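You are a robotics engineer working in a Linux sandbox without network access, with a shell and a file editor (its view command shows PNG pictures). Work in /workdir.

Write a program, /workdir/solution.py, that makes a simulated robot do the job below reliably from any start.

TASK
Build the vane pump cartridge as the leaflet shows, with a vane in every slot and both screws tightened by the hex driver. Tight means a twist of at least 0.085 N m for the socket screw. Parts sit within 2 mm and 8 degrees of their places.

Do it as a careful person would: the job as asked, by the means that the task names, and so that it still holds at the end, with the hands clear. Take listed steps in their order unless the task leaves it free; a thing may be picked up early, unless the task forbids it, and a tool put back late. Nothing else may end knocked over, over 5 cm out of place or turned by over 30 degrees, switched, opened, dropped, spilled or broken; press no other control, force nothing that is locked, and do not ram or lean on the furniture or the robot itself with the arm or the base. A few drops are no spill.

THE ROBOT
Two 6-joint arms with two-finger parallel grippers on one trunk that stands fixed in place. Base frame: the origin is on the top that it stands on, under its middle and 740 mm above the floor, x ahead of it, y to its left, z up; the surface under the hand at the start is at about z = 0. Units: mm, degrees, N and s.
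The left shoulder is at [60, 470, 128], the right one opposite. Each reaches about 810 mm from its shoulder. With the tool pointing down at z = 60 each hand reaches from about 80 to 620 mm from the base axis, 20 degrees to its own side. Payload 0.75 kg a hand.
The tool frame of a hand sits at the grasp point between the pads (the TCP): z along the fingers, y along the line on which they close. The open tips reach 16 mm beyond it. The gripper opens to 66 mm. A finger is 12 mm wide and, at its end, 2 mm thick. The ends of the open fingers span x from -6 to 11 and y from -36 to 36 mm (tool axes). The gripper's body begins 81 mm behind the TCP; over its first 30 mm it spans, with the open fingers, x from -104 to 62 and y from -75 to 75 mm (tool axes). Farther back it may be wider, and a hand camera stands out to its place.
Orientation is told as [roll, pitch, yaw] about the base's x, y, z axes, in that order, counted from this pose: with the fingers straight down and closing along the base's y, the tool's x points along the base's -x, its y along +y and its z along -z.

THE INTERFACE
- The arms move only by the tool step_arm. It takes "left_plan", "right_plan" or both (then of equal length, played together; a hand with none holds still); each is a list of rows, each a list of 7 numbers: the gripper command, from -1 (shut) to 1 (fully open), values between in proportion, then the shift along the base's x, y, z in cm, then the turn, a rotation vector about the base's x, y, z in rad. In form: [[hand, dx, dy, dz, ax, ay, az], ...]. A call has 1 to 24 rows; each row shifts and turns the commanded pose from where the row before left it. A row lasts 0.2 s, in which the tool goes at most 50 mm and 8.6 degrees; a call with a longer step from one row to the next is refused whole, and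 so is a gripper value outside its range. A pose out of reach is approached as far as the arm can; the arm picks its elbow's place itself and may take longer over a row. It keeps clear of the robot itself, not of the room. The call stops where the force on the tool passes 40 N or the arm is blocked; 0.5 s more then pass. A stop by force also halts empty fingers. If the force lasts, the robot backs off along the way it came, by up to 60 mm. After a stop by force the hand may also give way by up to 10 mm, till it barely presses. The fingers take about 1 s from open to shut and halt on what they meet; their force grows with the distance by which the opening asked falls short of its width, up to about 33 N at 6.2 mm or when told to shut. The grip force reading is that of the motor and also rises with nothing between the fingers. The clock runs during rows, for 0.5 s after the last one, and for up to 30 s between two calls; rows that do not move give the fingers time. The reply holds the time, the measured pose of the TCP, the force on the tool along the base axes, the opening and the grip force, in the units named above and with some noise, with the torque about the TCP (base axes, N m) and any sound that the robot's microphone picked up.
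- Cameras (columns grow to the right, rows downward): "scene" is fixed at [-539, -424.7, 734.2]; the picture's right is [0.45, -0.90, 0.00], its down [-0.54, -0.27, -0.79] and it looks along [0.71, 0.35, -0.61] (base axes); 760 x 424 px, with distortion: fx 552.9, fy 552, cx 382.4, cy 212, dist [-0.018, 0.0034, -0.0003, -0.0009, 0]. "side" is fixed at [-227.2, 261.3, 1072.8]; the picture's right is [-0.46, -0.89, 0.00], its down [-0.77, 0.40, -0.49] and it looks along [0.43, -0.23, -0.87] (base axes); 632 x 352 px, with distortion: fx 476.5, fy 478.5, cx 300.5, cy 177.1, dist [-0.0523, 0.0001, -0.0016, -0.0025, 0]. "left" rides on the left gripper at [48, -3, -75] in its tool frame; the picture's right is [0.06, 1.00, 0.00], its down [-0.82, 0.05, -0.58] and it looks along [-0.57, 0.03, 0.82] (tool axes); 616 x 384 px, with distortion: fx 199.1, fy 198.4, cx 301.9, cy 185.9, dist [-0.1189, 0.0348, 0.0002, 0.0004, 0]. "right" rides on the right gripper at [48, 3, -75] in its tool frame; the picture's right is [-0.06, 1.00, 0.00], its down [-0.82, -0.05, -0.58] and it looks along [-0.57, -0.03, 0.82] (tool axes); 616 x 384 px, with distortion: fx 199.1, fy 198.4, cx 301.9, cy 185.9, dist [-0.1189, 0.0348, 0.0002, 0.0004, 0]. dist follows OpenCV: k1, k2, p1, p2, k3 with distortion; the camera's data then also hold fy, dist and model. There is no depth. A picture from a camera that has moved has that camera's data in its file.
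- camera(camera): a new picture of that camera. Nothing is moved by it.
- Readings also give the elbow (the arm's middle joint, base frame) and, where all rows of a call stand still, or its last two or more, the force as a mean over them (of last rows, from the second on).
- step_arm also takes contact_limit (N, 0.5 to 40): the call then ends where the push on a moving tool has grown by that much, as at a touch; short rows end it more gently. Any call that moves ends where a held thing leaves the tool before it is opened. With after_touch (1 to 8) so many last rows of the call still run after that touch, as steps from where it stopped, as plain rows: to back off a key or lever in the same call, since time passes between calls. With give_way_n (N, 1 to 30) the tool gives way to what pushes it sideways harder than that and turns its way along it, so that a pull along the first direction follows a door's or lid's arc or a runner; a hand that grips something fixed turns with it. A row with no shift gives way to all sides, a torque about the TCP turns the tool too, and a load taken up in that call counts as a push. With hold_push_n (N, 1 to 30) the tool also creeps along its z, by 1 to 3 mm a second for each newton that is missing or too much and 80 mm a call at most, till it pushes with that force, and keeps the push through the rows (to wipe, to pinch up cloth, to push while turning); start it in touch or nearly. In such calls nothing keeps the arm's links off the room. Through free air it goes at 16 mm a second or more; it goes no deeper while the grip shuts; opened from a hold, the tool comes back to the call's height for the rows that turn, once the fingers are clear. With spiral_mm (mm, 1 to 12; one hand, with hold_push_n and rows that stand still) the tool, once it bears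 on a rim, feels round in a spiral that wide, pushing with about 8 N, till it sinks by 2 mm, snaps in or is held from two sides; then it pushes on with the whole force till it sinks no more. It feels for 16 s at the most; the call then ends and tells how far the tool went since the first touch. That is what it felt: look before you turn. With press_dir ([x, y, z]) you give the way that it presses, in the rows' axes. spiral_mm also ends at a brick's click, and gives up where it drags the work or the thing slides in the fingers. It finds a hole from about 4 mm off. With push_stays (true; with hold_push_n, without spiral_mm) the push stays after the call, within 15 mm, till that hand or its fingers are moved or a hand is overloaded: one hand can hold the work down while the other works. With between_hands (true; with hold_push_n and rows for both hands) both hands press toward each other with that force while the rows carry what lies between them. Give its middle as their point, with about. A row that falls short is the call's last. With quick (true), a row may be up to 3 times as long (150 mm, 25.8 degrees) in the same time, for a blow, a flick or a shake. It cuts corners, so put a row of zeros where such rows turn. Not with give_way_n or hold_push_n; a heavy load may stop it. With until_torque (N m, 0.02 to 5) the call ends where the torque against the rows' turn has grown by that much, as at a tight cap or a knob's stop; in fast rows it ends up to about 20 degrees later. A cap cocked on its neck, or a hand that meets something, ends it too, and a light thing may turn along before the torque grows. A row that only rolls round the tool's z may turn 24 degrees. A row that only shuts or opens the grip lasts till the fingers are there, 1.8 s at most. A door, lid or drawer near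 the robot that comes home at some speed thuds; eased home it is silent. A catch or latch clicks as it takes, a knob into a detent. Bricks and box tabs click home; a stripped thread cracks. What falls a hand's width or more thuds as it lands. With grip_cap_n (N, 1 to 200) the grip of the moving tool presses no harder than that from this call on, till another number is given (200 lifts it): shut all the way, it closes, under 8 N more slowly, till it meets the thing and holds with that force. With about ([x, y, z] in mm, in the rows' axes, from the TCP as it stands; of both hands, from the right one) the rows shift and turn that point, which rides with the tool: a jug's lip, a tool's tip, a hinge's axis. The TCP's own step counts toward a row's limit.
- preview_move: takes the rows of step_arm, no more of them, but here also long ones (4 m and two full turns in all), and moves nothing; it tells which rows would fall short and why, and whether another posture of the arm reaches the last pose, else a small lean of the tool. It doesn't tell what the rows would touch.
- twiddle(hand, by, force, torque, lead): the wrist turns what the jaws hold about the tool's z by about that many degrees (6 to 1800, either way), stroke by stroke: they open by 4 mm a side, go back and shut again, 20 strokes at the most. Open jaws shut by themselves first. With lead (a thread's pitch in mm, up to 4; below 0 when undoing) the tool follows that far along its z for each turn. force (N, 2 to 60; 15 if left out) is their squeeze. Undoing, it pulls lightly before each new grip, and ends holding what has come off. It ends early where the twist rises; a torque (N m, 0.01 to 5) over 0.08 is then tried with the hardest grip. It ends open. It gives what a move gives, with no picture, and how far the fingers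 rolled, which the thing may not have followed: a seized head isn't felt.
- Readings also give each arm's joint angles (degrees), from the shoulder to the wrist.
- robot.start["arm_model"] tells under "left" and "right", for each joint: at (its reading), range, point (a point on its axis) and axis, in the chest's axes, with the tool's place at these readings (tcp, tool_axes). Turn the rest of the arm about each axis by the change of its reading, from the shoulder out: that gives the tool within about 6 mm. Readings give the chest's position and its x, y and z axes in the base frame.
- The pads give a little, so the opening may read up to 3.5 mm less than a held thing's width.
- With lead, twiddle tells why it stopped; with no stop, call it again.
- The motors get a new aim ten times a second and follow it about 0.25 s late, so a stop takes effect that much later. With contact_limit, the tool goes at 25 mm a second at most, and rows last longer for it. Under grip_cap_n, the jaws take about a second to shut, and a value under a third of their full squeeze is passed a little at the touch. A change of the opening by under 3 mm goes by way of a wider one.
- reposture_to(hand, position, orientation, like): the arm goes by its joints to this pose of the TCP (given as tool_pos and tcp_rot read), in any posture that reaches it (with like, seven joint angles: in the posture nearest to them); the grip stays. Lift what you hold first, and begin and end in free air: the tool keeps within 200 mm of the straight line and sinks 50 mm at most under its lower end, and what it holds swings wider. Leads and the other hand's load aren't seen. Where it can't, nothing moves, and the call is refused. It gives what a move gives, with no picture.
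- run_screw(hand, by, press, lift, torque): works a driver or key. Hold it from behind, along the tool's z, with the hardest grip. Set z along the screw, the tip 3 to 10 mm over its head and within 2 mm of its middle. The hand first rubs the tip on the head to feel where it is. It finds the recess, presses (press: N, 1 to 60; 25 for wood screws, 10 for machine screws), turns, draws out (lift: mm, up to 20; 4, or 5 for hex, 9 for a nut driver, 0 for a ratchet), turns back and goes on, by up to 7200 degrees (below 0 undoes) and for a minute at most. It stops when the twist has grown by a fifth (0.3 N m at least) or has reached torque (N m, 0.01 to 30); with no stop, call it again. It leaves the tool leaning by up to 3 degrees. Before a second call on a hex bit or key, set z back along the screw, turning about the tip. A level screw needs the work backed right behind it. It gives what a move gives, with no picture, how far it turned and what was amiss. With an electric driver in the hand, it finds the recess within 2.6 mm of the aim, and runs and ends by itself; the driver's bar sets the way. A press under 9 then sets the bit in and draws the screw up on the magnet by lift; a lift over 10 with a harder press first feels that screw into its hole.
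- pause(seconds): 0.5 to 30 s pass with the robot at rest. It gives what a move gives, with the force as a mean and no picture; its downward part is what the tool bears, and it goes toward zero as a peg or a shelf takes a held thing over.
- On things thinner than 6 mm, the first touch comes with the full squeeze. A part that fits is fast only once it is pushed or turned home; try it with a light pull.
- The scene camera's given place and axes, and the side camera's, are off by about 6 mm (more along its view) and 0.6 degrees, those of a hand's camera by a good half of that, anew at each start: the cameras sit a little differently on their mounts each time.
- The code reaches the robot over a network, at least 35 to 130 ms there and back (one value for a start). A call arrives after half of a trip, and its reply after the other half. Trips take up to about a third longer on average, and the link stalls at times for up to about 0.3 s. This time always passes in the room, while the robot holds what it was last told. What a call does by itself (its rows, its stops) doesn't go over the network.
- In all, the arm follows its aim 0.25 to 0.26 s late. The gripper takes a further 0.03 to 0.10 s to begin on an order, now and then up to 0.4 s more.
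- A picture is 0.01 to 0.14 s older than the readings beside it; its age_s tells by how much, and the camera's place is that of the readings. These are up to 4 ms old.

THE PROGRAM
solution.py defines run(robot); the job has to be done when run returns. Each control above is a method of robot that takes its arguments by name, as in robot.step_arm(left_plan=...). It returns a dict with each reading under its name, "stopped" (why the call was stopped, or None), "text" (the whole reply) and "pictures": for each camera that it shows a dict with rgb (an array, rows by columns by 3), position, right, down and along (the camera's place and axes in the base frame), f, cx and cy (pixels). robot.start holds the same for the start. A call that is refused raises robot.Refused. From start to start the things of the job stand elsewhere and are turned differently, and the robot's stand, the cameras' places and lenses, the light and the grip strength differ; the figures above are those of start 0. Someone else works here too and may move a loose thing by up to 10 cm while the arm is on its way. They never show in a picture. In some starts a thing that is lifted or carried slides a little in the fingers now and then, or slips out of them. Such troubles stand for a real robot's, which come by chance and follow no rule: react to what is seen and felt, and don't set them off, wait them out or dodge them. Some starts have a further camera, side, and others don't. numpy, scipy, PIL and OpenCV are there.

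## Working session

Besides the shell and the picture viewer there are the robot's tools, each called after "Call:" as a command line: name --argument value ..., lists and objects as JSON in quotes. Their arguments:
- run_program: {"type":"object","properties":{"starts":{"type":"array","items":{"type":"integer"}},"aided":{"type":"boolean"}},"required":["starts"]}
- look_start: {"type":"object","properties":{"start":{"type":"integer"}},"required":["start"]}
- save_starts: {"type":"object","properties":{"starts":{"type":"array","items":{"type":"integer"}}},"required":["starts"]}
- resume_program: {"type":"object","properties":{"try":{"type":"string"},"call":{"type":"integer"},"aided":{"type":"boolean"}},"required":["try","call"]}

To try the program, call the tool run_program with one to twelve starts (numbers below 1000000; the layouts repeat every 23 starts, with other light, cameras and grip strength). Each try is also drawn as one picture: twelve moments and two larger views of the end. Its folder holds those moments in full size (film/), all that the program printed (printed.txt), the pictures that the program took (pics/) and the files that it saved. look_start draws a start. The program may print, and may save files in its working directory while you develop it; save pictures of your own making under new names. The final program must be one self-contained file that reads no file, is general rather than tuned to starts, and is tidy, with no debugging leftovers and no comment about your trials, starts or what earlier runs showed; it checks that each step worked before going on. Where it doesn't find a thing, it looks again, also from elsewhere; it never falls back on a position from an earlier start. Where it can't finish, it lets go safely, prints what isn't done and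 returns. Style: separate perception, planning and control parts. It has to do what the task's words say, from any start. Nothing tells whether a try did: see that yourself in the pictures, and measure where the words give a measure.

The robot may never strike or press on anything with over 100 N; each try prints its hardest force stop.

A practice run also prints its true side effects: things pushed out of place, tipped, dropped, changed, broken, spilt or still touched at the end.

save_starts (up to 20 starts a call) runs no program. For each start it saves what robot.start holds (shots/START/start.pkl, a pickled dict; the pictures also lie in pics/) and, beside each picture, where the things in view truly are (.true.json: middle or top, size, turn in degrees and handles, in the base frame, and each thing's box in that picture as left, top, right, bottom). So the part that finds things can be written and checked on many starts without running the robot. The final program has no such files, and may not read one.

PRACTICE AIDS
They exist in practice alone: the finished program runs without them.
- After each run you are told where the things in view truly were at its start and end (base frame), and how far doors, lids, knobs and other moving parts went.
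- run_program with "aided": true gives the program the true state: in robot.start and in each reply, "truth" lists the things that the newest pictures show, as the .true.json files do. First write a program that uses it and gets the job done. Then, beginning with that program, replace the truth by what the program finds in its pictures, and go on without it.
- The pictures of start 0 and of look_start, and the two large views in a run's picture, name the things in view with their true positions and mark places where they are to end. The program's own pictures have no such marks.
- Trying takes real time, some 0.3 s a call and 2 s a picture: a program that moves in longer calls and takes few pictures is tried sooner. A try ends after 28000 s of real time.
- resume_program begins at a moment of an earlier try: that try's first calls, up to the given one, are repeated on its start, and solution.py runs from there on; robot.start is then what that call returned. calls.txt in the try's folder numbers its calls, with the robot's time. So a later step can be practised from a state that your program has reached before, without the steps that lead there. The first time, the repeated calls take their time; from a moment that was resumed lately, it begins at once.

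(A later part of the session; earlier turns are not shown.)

View /workdir/v/m0.png

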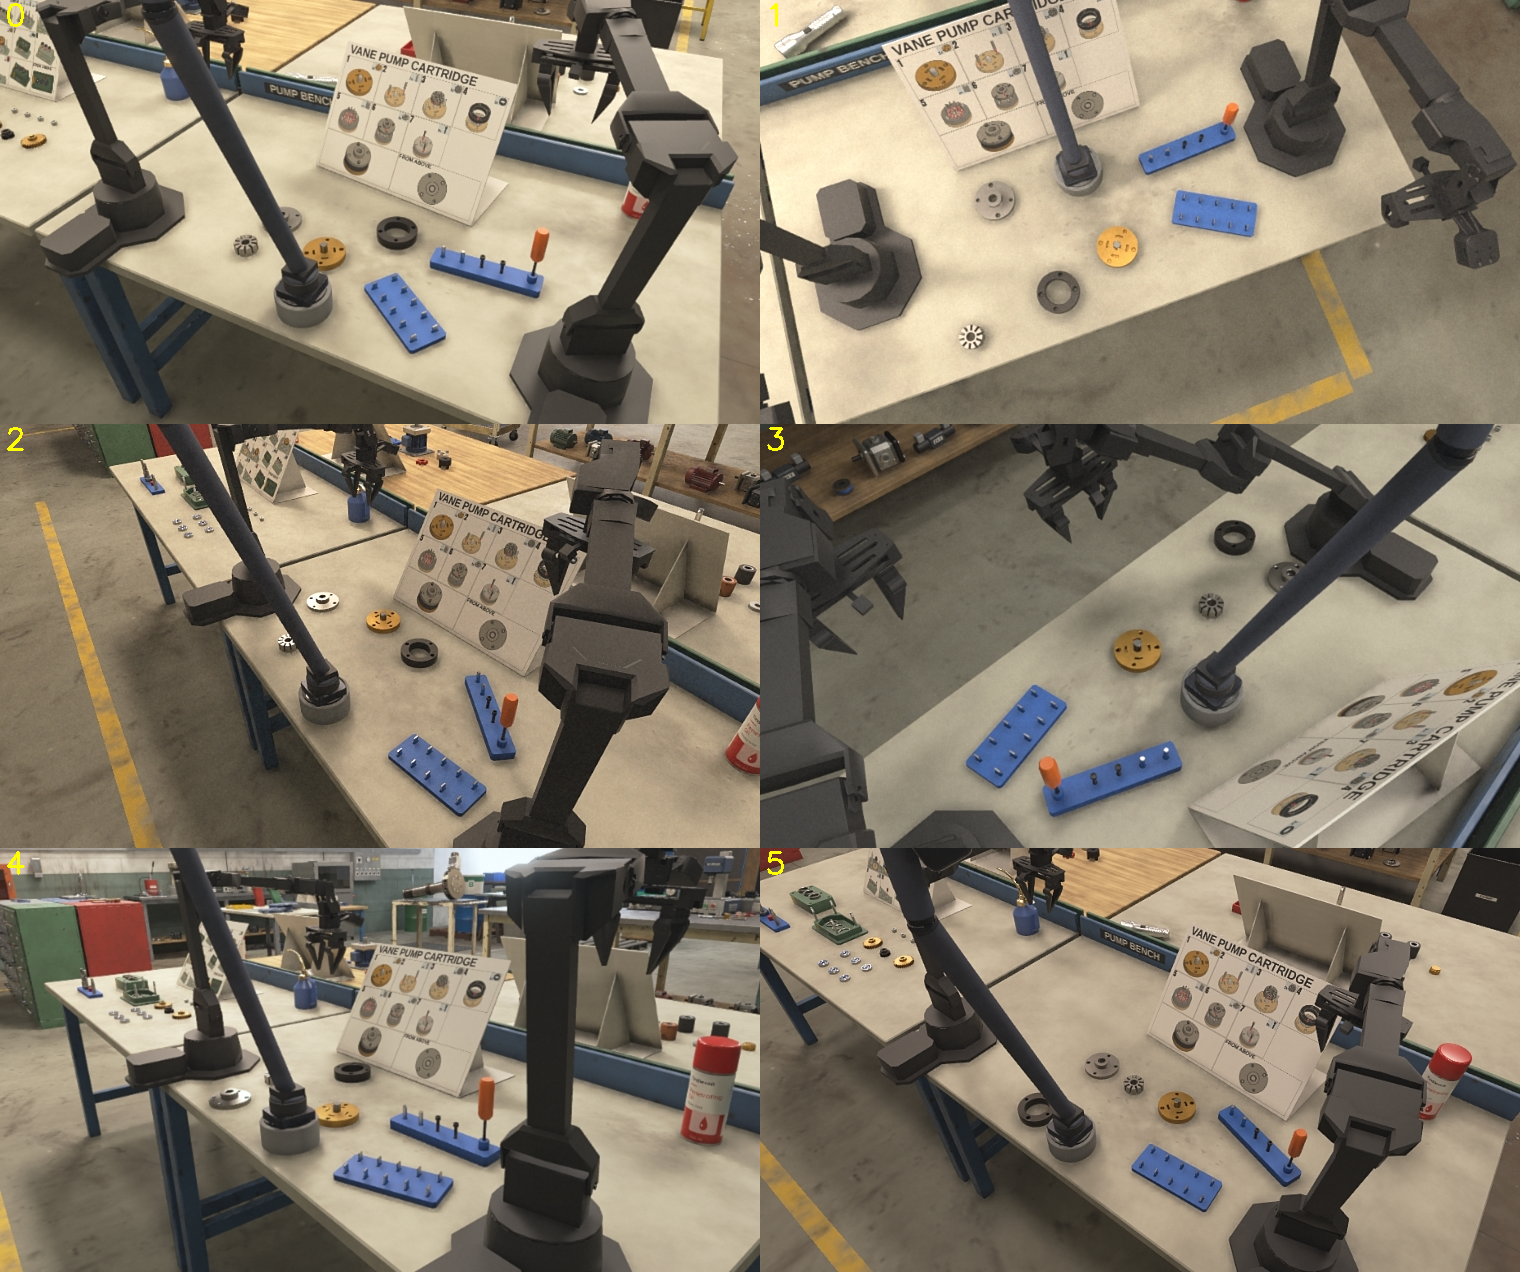

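View /workdir/v/m1.png

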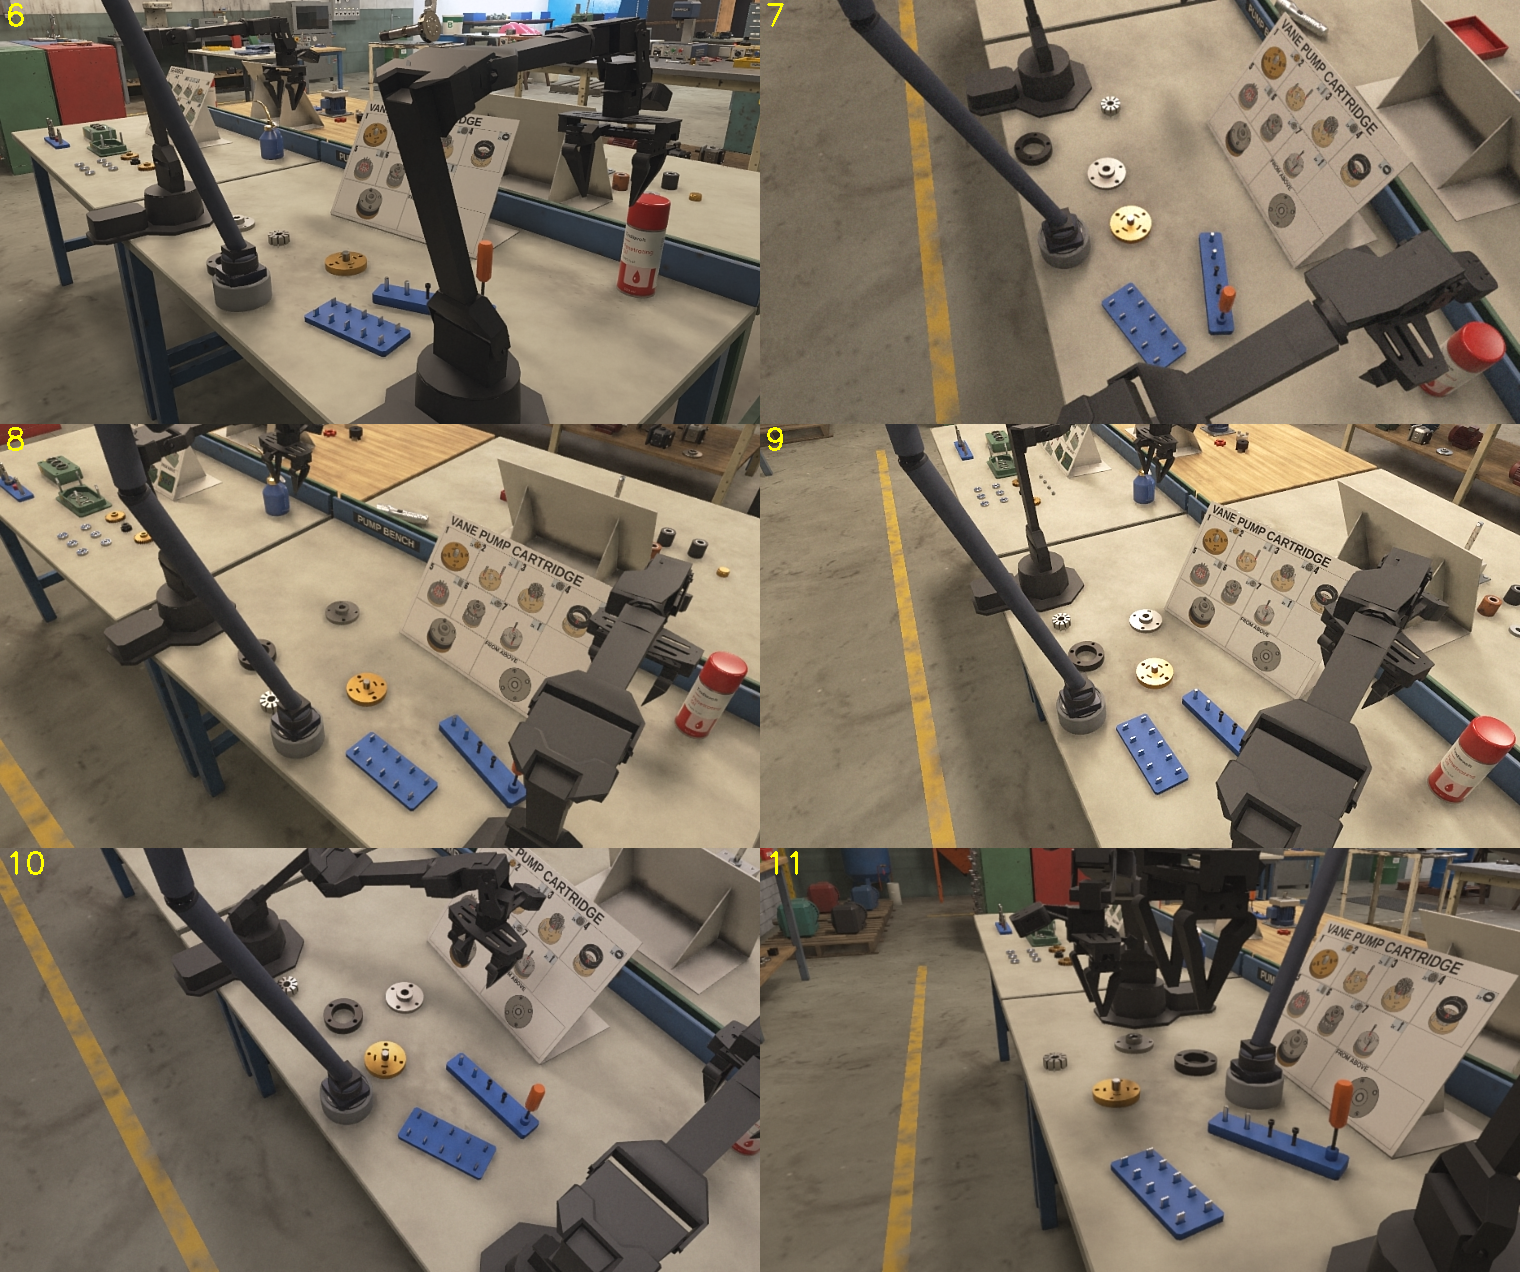

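View /workdir/v/m2.png

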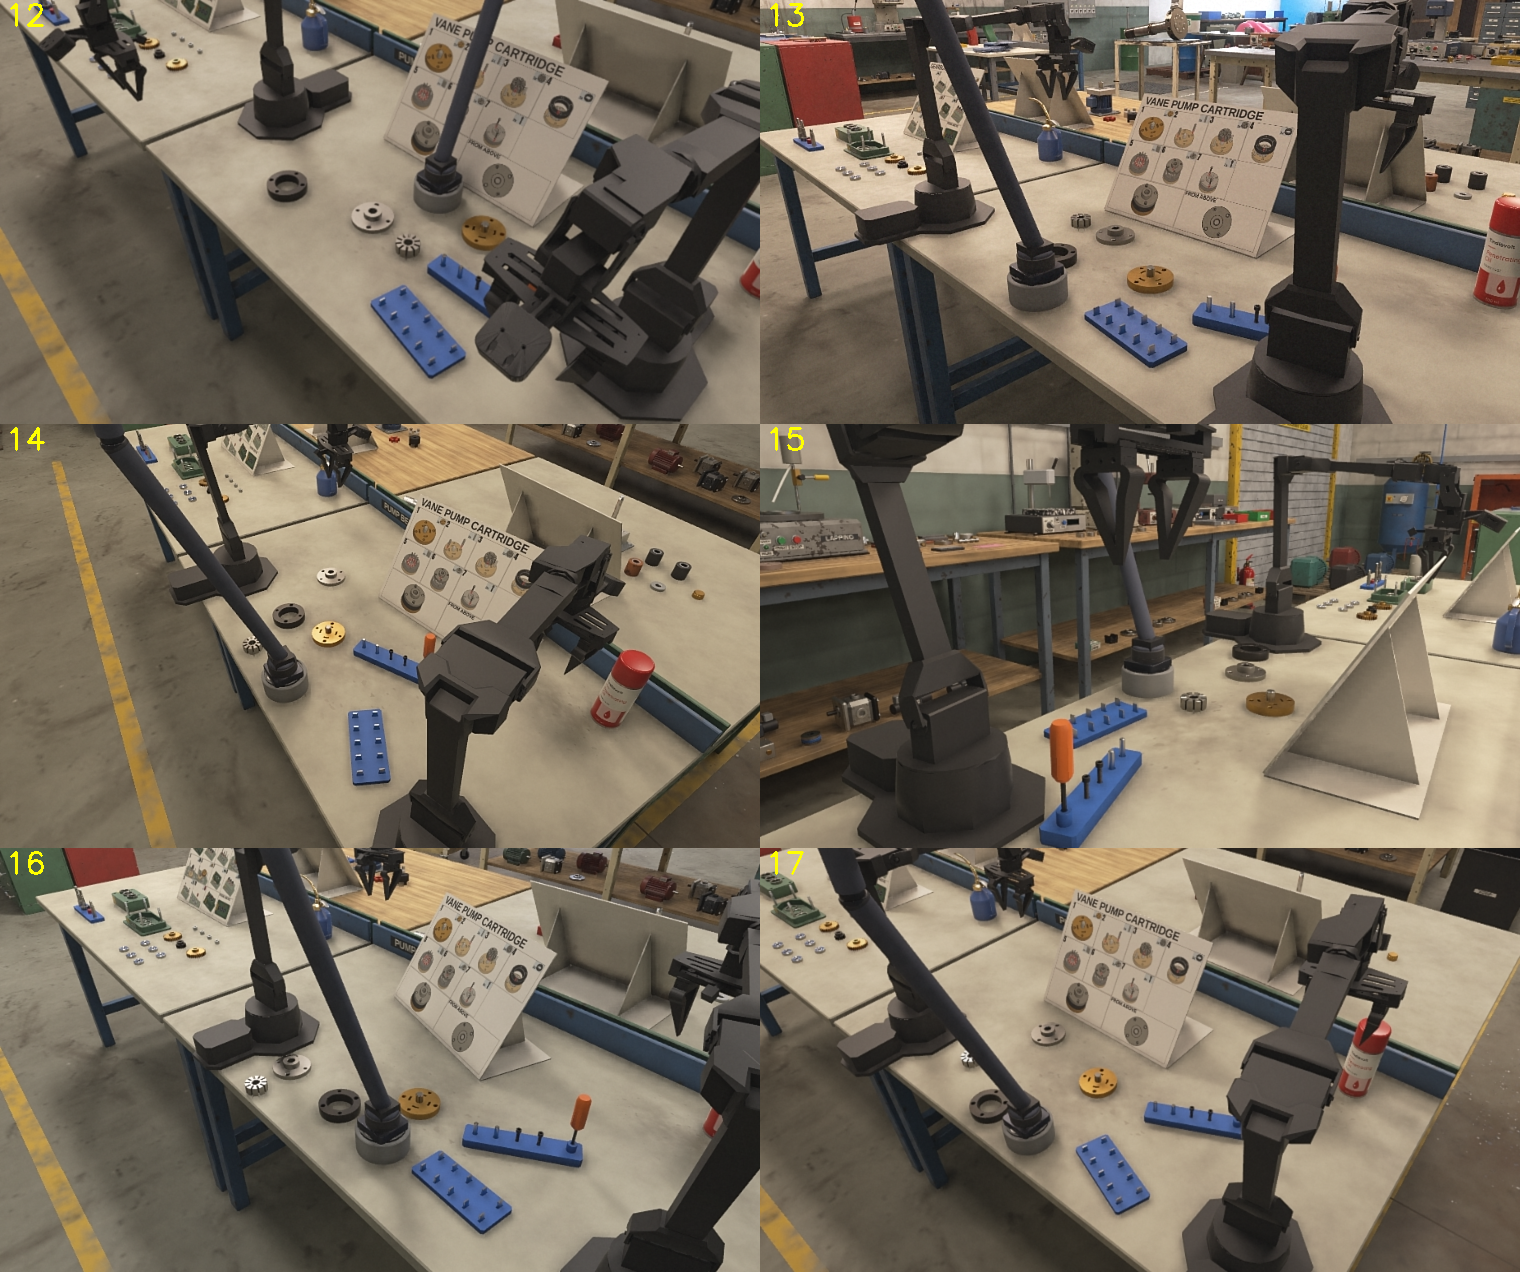

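View /workdir/v/m3.png

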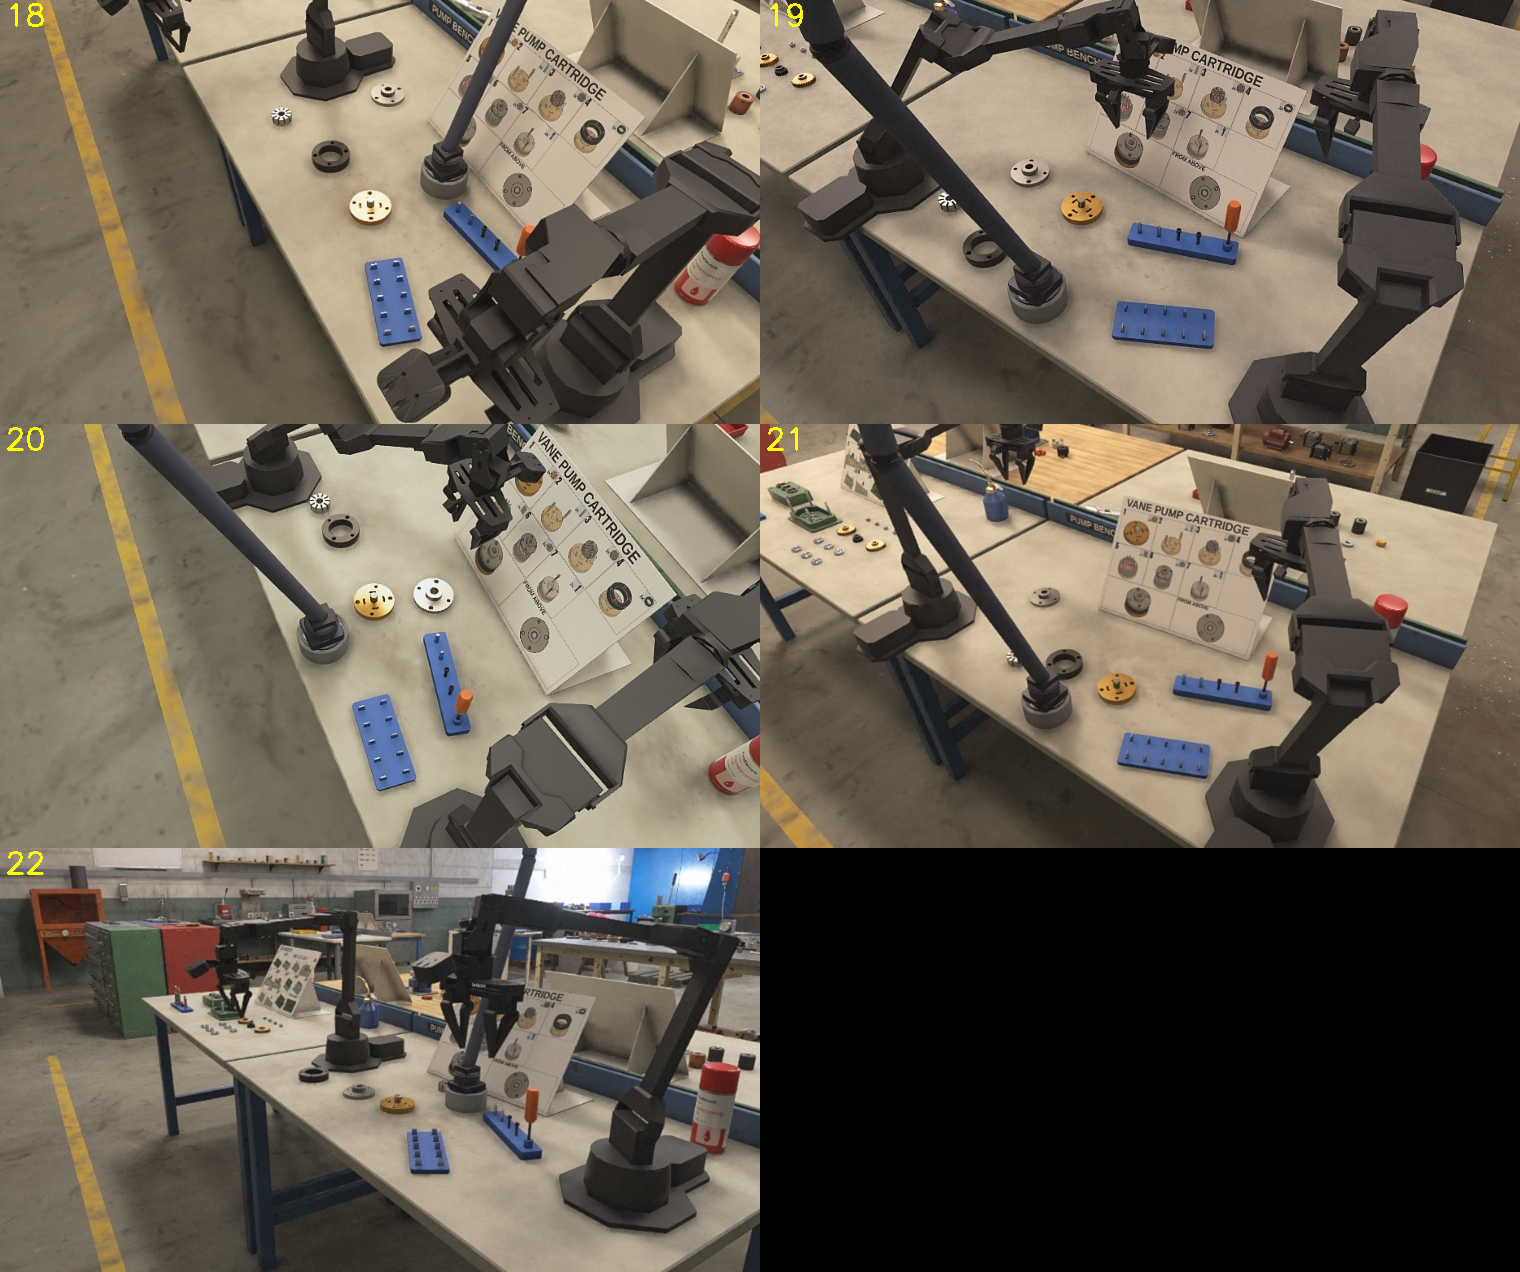

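```bash
cd /workdir; python3 -c "
import json,glob
th={}
for f in glob.glob('shots/21/pics/*.true.json'):
    for t in json.load(open(f))['things']:
        th[(t['name'],tuple(t['centre']))]=t
for t in th.values(): print(t)
"
```

```text
{'name': 'port plate', 'centre': [130.0, -80.0, 16.0], 'size': [84.0, 84.0, 32.0], 'yaw': -82.0, 'tilt': 0, 'foot_top_z': [0.0, 32.0]}
{'name': 'cam ring', 'centre': [118.0, 64.0, 10.0], 'size': [84.0, 84.0, 20.0], 'yaw': -78.0, 'tilt': 0, 'foot_top_z': [0.0, 20.0]}
{'name': 'slotted rotor', 'centre': [69.0, 167.0, 10.0], 'size': [46.0, 47.0, 20.0], 'yaw': -122.0, 'tilt': 0, 'foot_top_z': [0.0, 20.0]}
{'name': 'top plate', 'centre': [288.0, 297.0, 12.0], 'size': [84.0, 84.0, 23.0], 'yaw': -21.0, 'tilt': 0, 'foot_top_z': [0.0, 23.0], 'box': [152, -55, 222, 38]}
{'name': 'vane', 'centre': [96.0, -313.0, 14.0], 'size': [11.0, 3.0, 20.0], 'yaw': 25.0, 'tilt': 0, 'foot_top_z': [4.0, 24.0]}
{'name': 'locating pin', 'centre': [220.0, -194.0, 24.0], 'size': [8.0, 8.0, 40.0], 'yaw': -67.0, 'tilt': 0, 'foot_top_z': [4.0, 44.0]}
{'name': 'locating pin', 'centre': [235.0, -229.0, 24.0], 'size': [8.0, 8.0, 40.0], 'yaw': -67.0, 'tilt': 0, 'foot_top_z': [4.0, 44.0]}
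{'name': 'socket screw', 'centre': [249.0, -264.0, 25.0], 'size': [10.0, 10.0, 42.0], 'yaw': -67.0, 'tilt': 0, 'foot_top_z': [4.0, 46.0]}
{'name': 'socket screw', 'centre': [264.0, -299.0, 25.0], 'size': [10.0, 10.0, 42.0], 'yaw': -67.0, 'tilt': 0, 'foot_top_z': [4.0, 46.0]}
{'name': 'hex driver', 'centre': [286.0, -351.0, 71.0], 'size': [24.0, 24.0, 134.0], 'yaw': -67.0, 'tilt': 0, 'foot_top_z': [4.0, 138.0]}
{'name': 'screw block', 'centre': [253.0, -273.0, 17.0], 'size': [210.0, 45.0, 34.0], 'yaw': -67.0, 'tilt': 0, 'foot_top_z': [0.0, 34.0]}
{'name': 'lid', 'centre': [550.0, -500.0, 153.0], 'size': [66.0, 66.0, 46.0], 'yaw': -85.0, 'tilt': 0, 'foot_top_z': [130.0, 176.0]}
{'name': 'vane block', 'centre': [48.0, -261.0, 5.0], 'size': [170.0, 72.0, 10.0], 'yaw': -65.0, 'tilt': 0, 'foot_top_z': [0.0, 10.0]}
{'name': 'penetrating oil can', 'centre': [550.0, -500.0, 81.0], 'size': [66.0, 66.0, 162.0], 'yaw': -85.0, 'tilt': 0, 'foot_top_z': [0.0, 162.0]}
{'name': 'leaflet', 'centre': [454.0, -50.0, 133.0], 'size': [420.0, 193.0, 265.0], 'yaw': -83.0, 'tilt': 0, 'foot_top_z': [0.0, 265.0], 'box': [-1153, -267, 159, 302]}
{'name': 'oil can', 'centre': [550.0, 820.0, 93.0], 'size': [186.0, 78.0, 186.0], 'yaw': -95.0, 'tilt': 0, 'foot_top_z': [0.0, 186.0], 'handles': [[542.0, 729.0, 60.0]], 'box': [445, 172, 486, 193]}
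```

```bash
cd /workdir; mkdir -p dev; cat > dev/base0.py <<'E'
import numpy as np, cv2, pickle, time
from scipy.spatial.transform import Rotation as Rot
R0=np.diag([-1.,1,-1])
def rpy2R(r): return Rot.from_euler('xyz',r,degrees=True).as_matrix()@R0
def R2rpy(R): return Rot.from_matrix(R@R0.T).as_euler('xyz',degrees=True)
class Bot:
    def __init__(s,robot):
        s.r=robot; s.last=robot.start; s.g={'left':1.,'right':1.}; s.log=[]
    def pose(s,h): return np.array(s.last[h+'_tool_pos'],float),rpy2R(s.last[h+'_tcp_rot'])
    def step(s,h,rows,**k):
        s.last=s.r.step_arm(**{h+'_plan':[list(map(float,r)) for r in rows]},**k); s.log.append(('step',h,rows,k,s.last)); return s.last
    def goto(s,h,p,R,v=35,w=7,**k):
        p0,Ra=s.pose(h); d=np.array(p)-p0; rv=Rot.from_matrix(R@Ra.T).as_rotvec()
        n=int(max(1,np.ceil(np.linalg.norm(d)/v),np.ceil(np.degrees(np.linalg.norm(rv))/w)))
        rows=[[s.g[h],*(d/n/10),*(rv/n)]]*n
        for i in range(0,n,24): s.step(h,rows[i:i+24],**k)
        p1,R1=s.pose(h)
        print('goto',h,np.round(p),'err',np.round(p1-p,1),np.round(np.degrees(Rot.from_matrix(R1@R.T).as_rotvec()),1),s.last['stopped'],s.last[h+'_contact_force'],s.last['t'])
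    def cam(s,c):
        r=s.r.camera(camera=c); s.log.append(('cam',c,r)); return r
    def save(s): pickle.dump(s.log,open('log.pkl','wb'))
E
cat > dev/e1.py <<'E'
def run(robot):
    b=Bot(robot)
    print(robot.start.get('truth'))
    print([a for a in dir(robot) if not a.startswith('_')])
    h='right'
    for i in range(3):
        r=b.step(h,[[1,0,0,0,0,0,0]]); print(r[h+'_tool_pos'],r[h+'_tcp_rot'],r['t'],list(r['pictures']))
    print(r['text']); print(r.keys())
    for i in range(6):
        r=b.step(h,[[1,0,0.1,0,0,0,0]]); print(r[h+'_tool_pos'],r[h+'_tcp_rot'],r[h+'_contact_force'],r['t'])
    for i in range(6):
        r=b.step(h,[[1,0,0,0.1,0,0,0]]); print(r[h+'_tool_pos'],r[h+'_tcp_rot'],r[h+'_contact_force'],r['t'])
    b.goto(h,[280,-200,260],rpy2R([0,-55,0]))
    for y in (-100,0,100):
      for x,z in ((380,260),(350,190),(320,130)):
        b.goto(h,[x,y,z],rpy2R([0,-85,0]))
        r=b.cam(h)
    print(r.keys(), r['text'], r.get('truth'))
    b.save()
E
cat dev/base0.py dev/e1.py > solution.py; python3 -c "
import json,glob
for f in sorted(glob.glob('shots/*/pics/*.true.json')):
    for t in json.load(open(f))['things']:
        if t['name']=='leaflet': print(f,t)
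"
```

```text
shots/21/pics/000_left.true.json {'name': 'leaflet', 'centre': [454.0, -50.0, 133.0], 'size': [420.0, 193.0, 265.0], 'yaw': -83.0, 'tilt': 0, 'foot_top_z': [0.0, 265.0], 'box': [-1153, -267, 159, 302]}
shots/21/pics/000_right.true.json {'name': 'leaflet', 'centre': [454.0, -50.0, 133.0], 'size': [420.0, 193.0, 265.0], 'yaw': -83.0, 'tilt': 0, 'foot_top_z': [0.0, 265.0], 'box': [346, 41, 1168, 450]}
shots/21/pics/000_scene.true.json {'name': 'leaflet', 'centre': [454.0, -50.0, 133.0], 'size': [420.0, 193.0, 265.0], 'yaw': -83.0, 'tilt': 0, 'foot_top_z': [0.0, 265.0], 'box': [338, 72, 525, 237]}
shots/21/pics/000_side.true.json {'name': 'leaflet', 'centre': [454.0, -50.0, 133.0], 'size': [420.0, 193.0, 265.0], 'yaw': -83.0, 'tilt': 0, 'foot_top_z': [0.0, 265.0], 'box': [160, 8, 326, 202]}
```

Call:
run_program --starts '[0]' --aided true

```text
start 0: the program ran to its end; ended at 27 s after 34 calls; force stops 0; side effects: none; picture: runs/003_start0/film.png
truly, at the start (base frame, mm): port plate middle [130.0, 37.0, 16.0], turned -100.0 degrees; cam ring middle [246.0, -66.0, 10.0], turned -98.0 degrees; slotted rotor middle [79.0, 187.0, 10.0], turned -2.0 degrees; top plate middle [181.0, 172.0, 12.0], turned -164.0 degrees; vane middle [86.0, -96.0, 14.0], turned -35.0 degrees; vane middle [67.0, -124.0, 14.0], turned -35.0 degrees; vane middle [47.0, -151.0, 14.0], turned -35.0 degrees; vane middle [27.0, -179.0, 14.0], turned -35.0 degrees; vane middle [8.0, -207.0, 14.0], turned -35.0 degrees; vane middle [120.0, -120.0, 14.0], turned -35.0 degrees; vane middle [101.0, -148.0, 14.0], turned -35.0 degrees; vane middle [81.0, -176.0, 14.0], turned -35.0 degrees; vane middle [62.0, -203.0, 14.0], turned -35.0 degrees; vane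 middle [42.0, -231.0, 14.0], turned -35.0 degrees; locating pin middle [213.0, -179.0, 24.0], turned -87.0 degrees; locating pin middle [215.0, -217.0, 24.0], turned -87.0 degrees
truly, at the end (base frame, mm): port plate middle [130.0, 37.0, 16.0], turned -100.0 degrees; cam ring middle [246.0, -66.0, 10.0], turned -98.0 degrees; slotted rotor middle [79.0, 187.0, 10.0], turned -2.0 degrees; top plate middle [181.0, 172.0, 12.0], turned -164.0 degrees; vane middle [86.0, -96.0, 14.0], turned -35.0 degrees; vane middle [67.0, -124.0, 14.0], turned -35.0 degrees; vane middle [47.0, -151.0, 14.0], turned -35.0 degrees; vane middle [27.0, -179.0, 14.0], turned -35.0 degrees; vane middle [8.0, -207.0, 14.0], turned -35.0 degrees; vane middle [120.0, -120.0, 14.0], turned -35.0 degrees; vane middle [101.0, -148.0, 14.0], turned -35.0 degrees; vane middle [81.0, -176.0, 14.0], turned -35.0 degrees; vane middle [62.0, -203.0, 14.0], turned -35.0 degrees; vane middle [42.0, -231.0, 14.0], turned -35.0 degrees; locating pin middle [213.0, -179.0, 24.0], turned -87.0 degrees; locating pin middle [215.0, -217.0, 24.0], turned -87.0 degrees
 1.9] [ 0.4 -0.  -0. ] None [1.4, 1.3, 3.1] 23.1
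goto right [380 100 260] err [ -2.8  -0.4 -11. ] [-0.9  0.   0.1] None [-4.1, -21.3, -1.8] 24.8
goto right [350 100 190] err [ 0.1  3.  -9.4] [-0.8  0.4  0.1] None [4.0, 20.8, -1.7] 26.0
goto right [320 100 130] err [ 0.7 -1.5 14.2] [ 1.3 -0.1 -0.3] None [1.1, 4.5, 2.4] 27.1
dict_keys(['stopped', 'text', 'taken', 'truth', 'pictures']) taken [{'name': 'port plate', 'centre': [130.0, 37.0, 16.0], 'size': [84.0, 84.0, 32.0], 'yaw': -100.0, 'tilt': 0, 'foot_top_z': [0.0, 32.0]}, {'name': 'cam ring', 'centre': [246.0, -66.0, 10.0], 'size': [84.0, 84.0, 20.0], 'yaw': -98.0, 'tilt': 0, 'foot_top_z': [0.0, 20.0]}, {'name': 'slotted rotor', 'centre': [79.0, 187.0, 10.0], 'size': [46.0, 47.0, 20.0], 'yaw': -2.0, 'tilt': 0, 'foot_top_z': [0.0, 20.0]}, {'name': 'top plate', 'centre': [181.0, 172.0, 12.0], 'size': [84.0, 84.0, 23.0], 'yaw': -164.0, 'tilt': 0, 'foot_top_z': [0.0, 23.0]}, {'name': 'vane', 'centre': [86.0, -96.0, 14.0], 'size': [11.0, 3.0, 20.0], 'yaw': -35.0, 'tilt': 0, 'foot_top_z': [4.0, 24.0]}, {'name': 'vane', 'centre': [67.0, -124.0, 14.0], 'size': [11.0, 3.0, 20.0], 'yaw': -35.0, 'tilt': 0, 'foot_top_z': [4.0, 24.0]}, {'name': 'vane', 'centre': [47.0, -151.0, 14.0], 'size': [11.0, 3.0, 20.0], 'yaw': -35.0, 'tilt': 0, 'foot_top_z': [4.0, 24.0]}, {'name': 'vane', 'centre': [27.0, -179.0, 14.0], 'size': [11.0, 3.0, 20.0], 'yaw': -35.0, 'tilt': 0, 'foot_top_z': [4.0, 24.0]}, {'name': 'vane', 'centre': [8.0, -207.0, 14.0], 'size': [11.0, 3.0, 20.0], 'yaw': -35.0, 'tilt': 0, 'foot_top_z': [4.0, 24.0]}, {'name': 'vane', 'centre': [120.0, -120.0, 14.0], 'size': [11.0, 3.0, 20.0], 'yaw': -35.0, 'tilt': 0, 'foot_top_z': [4.0, 24.0]}, {'name': 'vane', 'centre': [101.0, -148.0, 14.0], 'size': [11.0, 3.0, 20.0], 'yaw': -35.0, 'tilt': 0, 'foot_top_z': [4.0, 24.0]}, {'name': 'vane',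 'centre': [81.0, -176.0, 14.0], 'size': [11.0, 3.0, 20.0], 'yaw': -35.0, 'tilt': 0, 'foot_top_z': [4.0, 24.0]}, {'name': 'vane', 'centre': [62.0, -203.0, 14.0], 'size': [11.0, 3.0, 20.0], 'yaw': -35.0, 'tilt': 0, 'foot_top_z': [4.0, 24.0]}, {'name': 'vane', 'centre': [42.0, -231.0, 14.0], 'size': [11.0, 3.0, 20.0], 'yaw': -35.0, 'tilt': 0, 'foot_top_z': [4.0, 24.0]}, {'name': 'locating pin', 'centre': [213.0, -179.0, 24.0], 'size': [8.0, 8.0, 40.0], 'yaw': -87.0, 'tilt': 0, 'foot_top_z': [4.0, 44.0]}, {'name': 'locating pin', 'centre': [215.0, -217.0, 24.0], 'size': [8.0, 8.0, 40.0], 'yaw': -87.0, 'tilt': 0, 'foot_top_z': [4.0, 44.0]}]
```

```bash
cd /workdir; ls runs/003_start0 runs/003_start0/pics runs/003_start0/film; cut -c1-400 runs/003_start0/printed.txt; head -20 runs/003_start0/calls.txt | cut -c1-300
```

```text
runs/003_start0:
calls.txt
film
film.png
log.pkl
pics
printed.txt
solution.py

runs/003_start0/film:
00_0s.png
01_0s.png
02_6s.png
03_6s.png
04_11s.png
05_11s.png
06_17s.png
07_17s.png
08_23s.png
09_23s.png
10_27s.png
11_27s.png

runs/003_start0/pics:
000_left.json
000_left.png
000_right.json
000_right.png
000_scene.json
000_scene.png
000_side.json
000_side.png
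020_right.json
020_right.png
023_right.json
023_right.png
025_right.json
025_right.png
027_right.json
027_right.png
029_right.json
029_right.png
032_right.json
032_right.png
034_right.json
034_right.png
036_right.json
036_right.png
038_right.json
038_right.png
[{'name': 'port plate', 'centre': [130.0, 37.0, 16.0], 'size': [84.0, 84.0, 32.0], 'yaw': -100.0, 'tilt': 0, 'foot_top_z': [0.0, 32.0]}, {'name': 'cam ring', 'centre': [246.0, -66.0, 10.0], 'size': [84.0, 84.0, 20.0], 'yaw': -98.0, 'tilt': 0, 'foot_top_z': [0.0, 20.0]}, {'name': 'slotted rotor', 'centre': [79.0, 187.0, 10.0], 'size': [46.0, 47.0, 20.0], 'yaw': -2.0, 'tilt': 0, 'foot_top_z': [0.0, 
['Refused', 'start']
[315.2, -342.5, 323.3] [-0.4, 0.6, 0.0] 0.8 []
[315.2, -342.5, 323.2] [-0.4, 0.6, 0.0] 1.6 []
[315.2, -342.5, 323.2] [-0.4, 0.6, 0.0] 2.5 []
t: 2.5
left_tool_pos: [395.4, 469.4, 203.2]
left_tcp_rot: [0.1, 0.8, 0.0]
left_contact_force: [2.0, -0.3, 2.3]
left_mean force: [2.27, 0.26, 2.03]
left_ft_torque: [-0.01, 0.32, -0.01]
left_grip_width: 66.0
left_grip_force: 0.1
left_joint angles: [0.2, -3.8, 0.0, 99.2, -0.1, 85.4, 0.1]
left_elbow: [100.0, 470.0, 431.1]
right_tool_pos: [315.2, -342.5, 323.2]
right_tcp_rot: [-0.4, 0.6, 0.0]
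right_contact_force: [1.1, 0.2, 2.2]
right_mean force: [0.99, 0.35, 1.48]
right_ft_torque: [-0.09, 0.2, 0.02]
right_grip_width: 66.0
right_grip_force: 0.0
right_joint angles: [26.6, -11.0, 0.0, 83.7, 0.0, 108.0, 26.5]
right_elbow: [61.0, -468.9, 433.8]
right joints allow a turn about the tool's z of: [140.0, -200.0]
chest position: [-0.0, 0.1, 128.2]
chest axes: [[1.0, 0.0, 0.0], [0.0, 1.0, 0.0], [0.0, 0.0, 1.0]]
dict_keys(['stopped', 'text', 't', 'left_tool_pos', 'left_tcp_rot', 'left_contact_force', 'left_mean force', 'left_ft_torque', 'left_grip_width', 'left_grip_force', 'left_joint angles', 'left_elbow', 'right_tool_pos', 'right_tcp_rot', 'right_contact_force', 'right_mean force', 'right_ft_torque', 'right_grip_width', 'right_grip_force', 'right_joint angles', 'right_elbow', "right joints allow a turn
[315.2, -342.3, 323.2] [-0.4, 0.6, 0.0] [1.2, -0.6, 0.8] 3.3
[314.2, -341.1, 323.1] [-0.4, 0.6, 0.0] [0.9, 0.0, 1.3] 4.1
[314.2, -340.9, 323.1] [-0.3, 0.6, 0.0] [-1.9, -1.3, -2.5] 4.9
[314.1, -340.1, 322.9] [-0.3, 0.6, 0.0] [-3.1, -2.6, -2.3] 5.7
[313.4, -339.1, 323.3] [-0.3, 0.6, 0.0] [-3.5, -1.3, -2.2] 6.6
[313.4, -338.9, 323.3] [-0.3, 0.6, 0.0] [-2.5, -1.4, -3.2] 7.4
[313.5, -338.9, 323.4] [-0.3, 0.6, 0.0] [-5.7, -3.6, -7.2] 8.2
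[313.8, -337.2, 324.4] [-0.3, 0.5, 0.1] [-7.6, -5.2, -9.1] 9.0
[314.0, -337.2, 325.6] [-0.3, 0.5, 0.1] [-7.7, -3.8, -9.1] 9.8
[314.1, -337.2, 326.5] [-0.3, 0.5, 0.1] [-6.8, -4.0, -8.2] 10.7
[314.1, -337.1, 326.7] [-0.3, 0.5, 0.1] [-6.6, -4.4, -8.8] 11.5
[314.2, -337.2, 327.8] [-0.3, 0.5, 0.1] [-8.4, -4.4, -9.9] 12.3
goto right [ 280 -200  260] err [-0.4 -1.   3. ] [ 0.2  0.4 -0.1] None [0.5, 1.3, 4.9] 14.5
goto right [ 380 -100  260] err [-0.8 -2.  -7.6] [-1.1  0.3  0.4] None [-3.6, -10.4, -0.3] 16.1
goto right [ 350 -100  190] err [3.  0.7 6.4] [ 0.7 -0.7 -0.4] None [0.3, 1.9, 3.8] 17.3
goto right [ 320 -100  130] err [0.  2.4 0.4] [ 0.  -0.5 -0. ] None [0.5, 1.8, 4.3] 18.7
goto right [380   0 260] err [-1.9 -1.2 -8.1] [-1.   0.1  0.1] None [-4.1, -13.1, -0.4] 20.5
goto right [350   0 190] err [2.2 2.9 5.6] [0.5 0.3 0.1] None [1.5, 2.7, 3.3] 21.6
goto right [320   0 130] err [-1.  -2.   1.9] [ 0.4 -0.  -0. ] None [1.4, 1.3, 3.1] 23.1
goto right [380 100 260] err [ -2.8  -0.4 -11. ] [-0.9  0.   0.1] None [-4.1, -21.3, -1.8] 24.8
goto right [350 100 190] err [ 0.1  3.  -9.4] [-0.8  0.4  0.1] None [4.0, 20.8, -1.7] 26.0
goto right [320 100 130] err [ 0.7 -1.5 14.2] [ 1.3 -0.1 -0.3] None [1.1, 4.5, 2.4] 27.1
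dict_keys(['stopped', 'text', 'taken', 'truth', 'pictures']) taken [{'name': 'port plate', 'centre': [130.0, 37.0, 16.0], 'size': [84.0, 84.0, 32.0], 'yaw': -100.0, 'tilt': 0, 'foot_top_z': [0.0, 32.0]}, {'name': 'cam ring', 'centre': [246.0, -66.0, 10.0], 'size': [84.0, 84.0, 20.0], 'yaw': -98.0, 'tilt': 0, 'foot_top_z': [0.0, 20.0]}, {'name': 'slotted rotor', 'centre': [79.0, 187.0, 10.0], 'size
1 0.8 s step_arm
2 1.6 s step_arm
3 2.5 s step_arm
4 3.3 s step_arm
5 4.1 s step_arm
6 4.9 s step_arm
7 5.7 s step_arm
8 6.6 s step_arm
9 7.4 s step_arm
10 8.2 s step_arm
11 9.0 s step_arm
12 9.8 s step_arm
13 10.7 s step_arm
14 11.5 s step_arm
15 12.3 s step_arm
16 14.5 s step_arm
17 16.1 s step_arm
18 16.3 s camera
19 17.3 s step_arm
20 17.4 s camera
```

View /workdir/runs/003_start0/film.png

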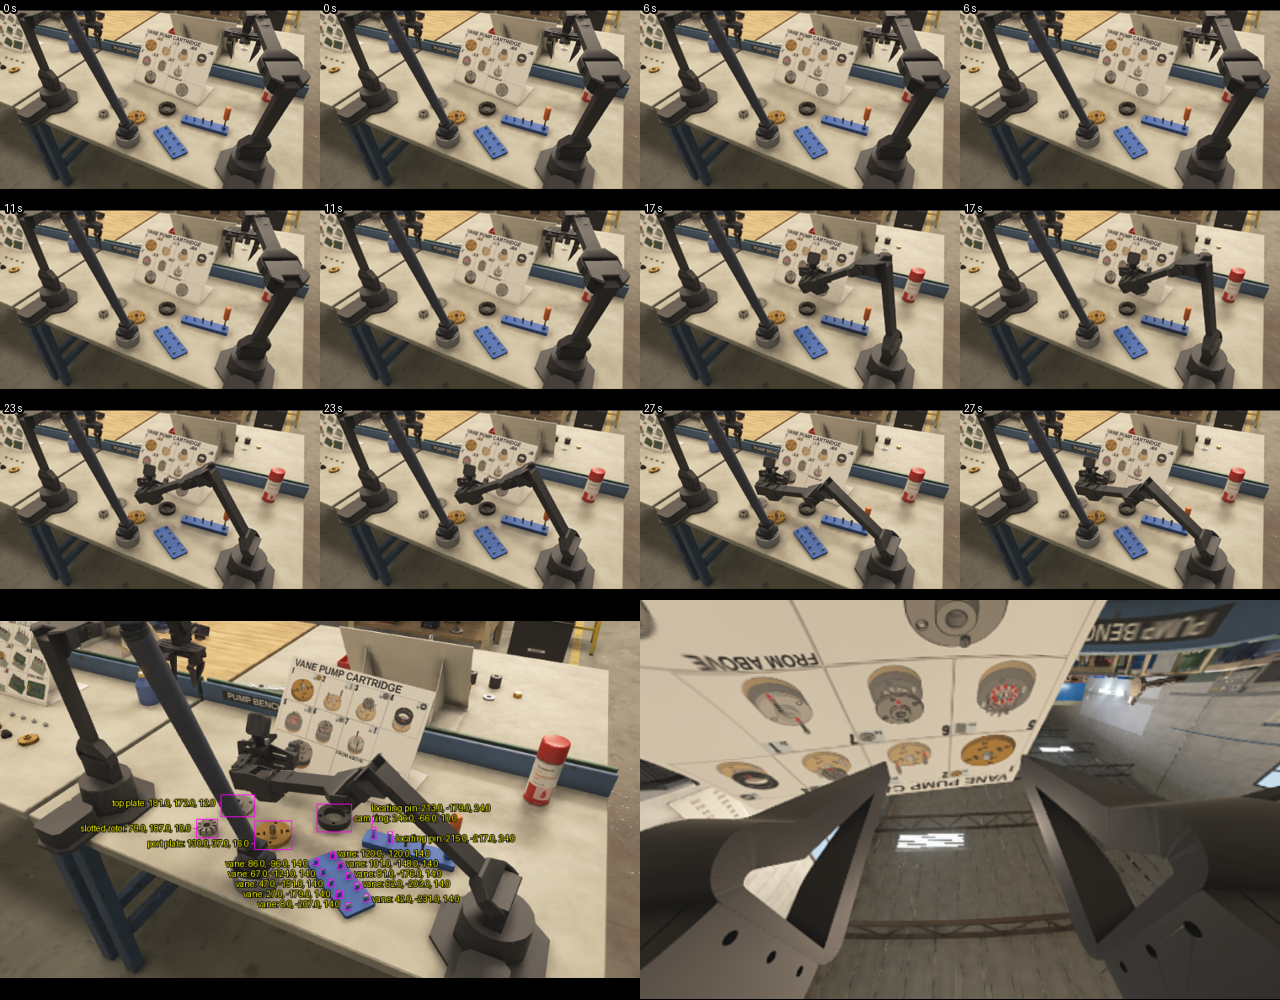

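```bash
cd /workdir; cat > mm.py <<'E'
import sys,cv2,numpy as np
# mm.py out cols scale [rot] files...
out,cols,sc=sys.argv[1],int(sys.argv[2]),float(sys.argv[3]); fs=sys.argv[4:]
rot=False; crop=None
if fs[0]=='rot': rot=True; fs=fs[1:]
if fs[0].startswith('crop='): crop=list(map(int,fs[0][5:].split(','))); fs=fs[1:]
ims=[]
for f in fs:
    im=cv2.imread(f)
    if crop: im=im[crop[1]:crop[3],crop[0]:crop[2]]
    if rot: im=im[::-1,::-1]
    im=cv2.resize(im,None,fx=sc,fy=sc,interpolation=cv2.INTER_CUBIC if sc>1 else cv2.INTER_AREA).copy()
    cv2.putText(im,f.split('/')[-1][:-4],(3,14),0,.45,(0,255,255),1); ims.append(im)
H=max(i.shape[0] for i in ims);W=max(i.shape[1] for i in ims)
ims=[np.pad(i,((0,H-i.shape[0]),(0,W-i.shape[1]),(0,0))) for i in ims]
while len(ims)%cols: ims.append(ims[0]*0)
cv2.imwrite(out,np.vstack([np.hstack(ims[i:i+cols]) for i in range(0,len(ims),cols)]))
E
python3 mm.py v/a.png 3 1 rot crop=0,0,616,260 runs/003_start0/pics/0[23]*right.png
```

```text
(no output)
```

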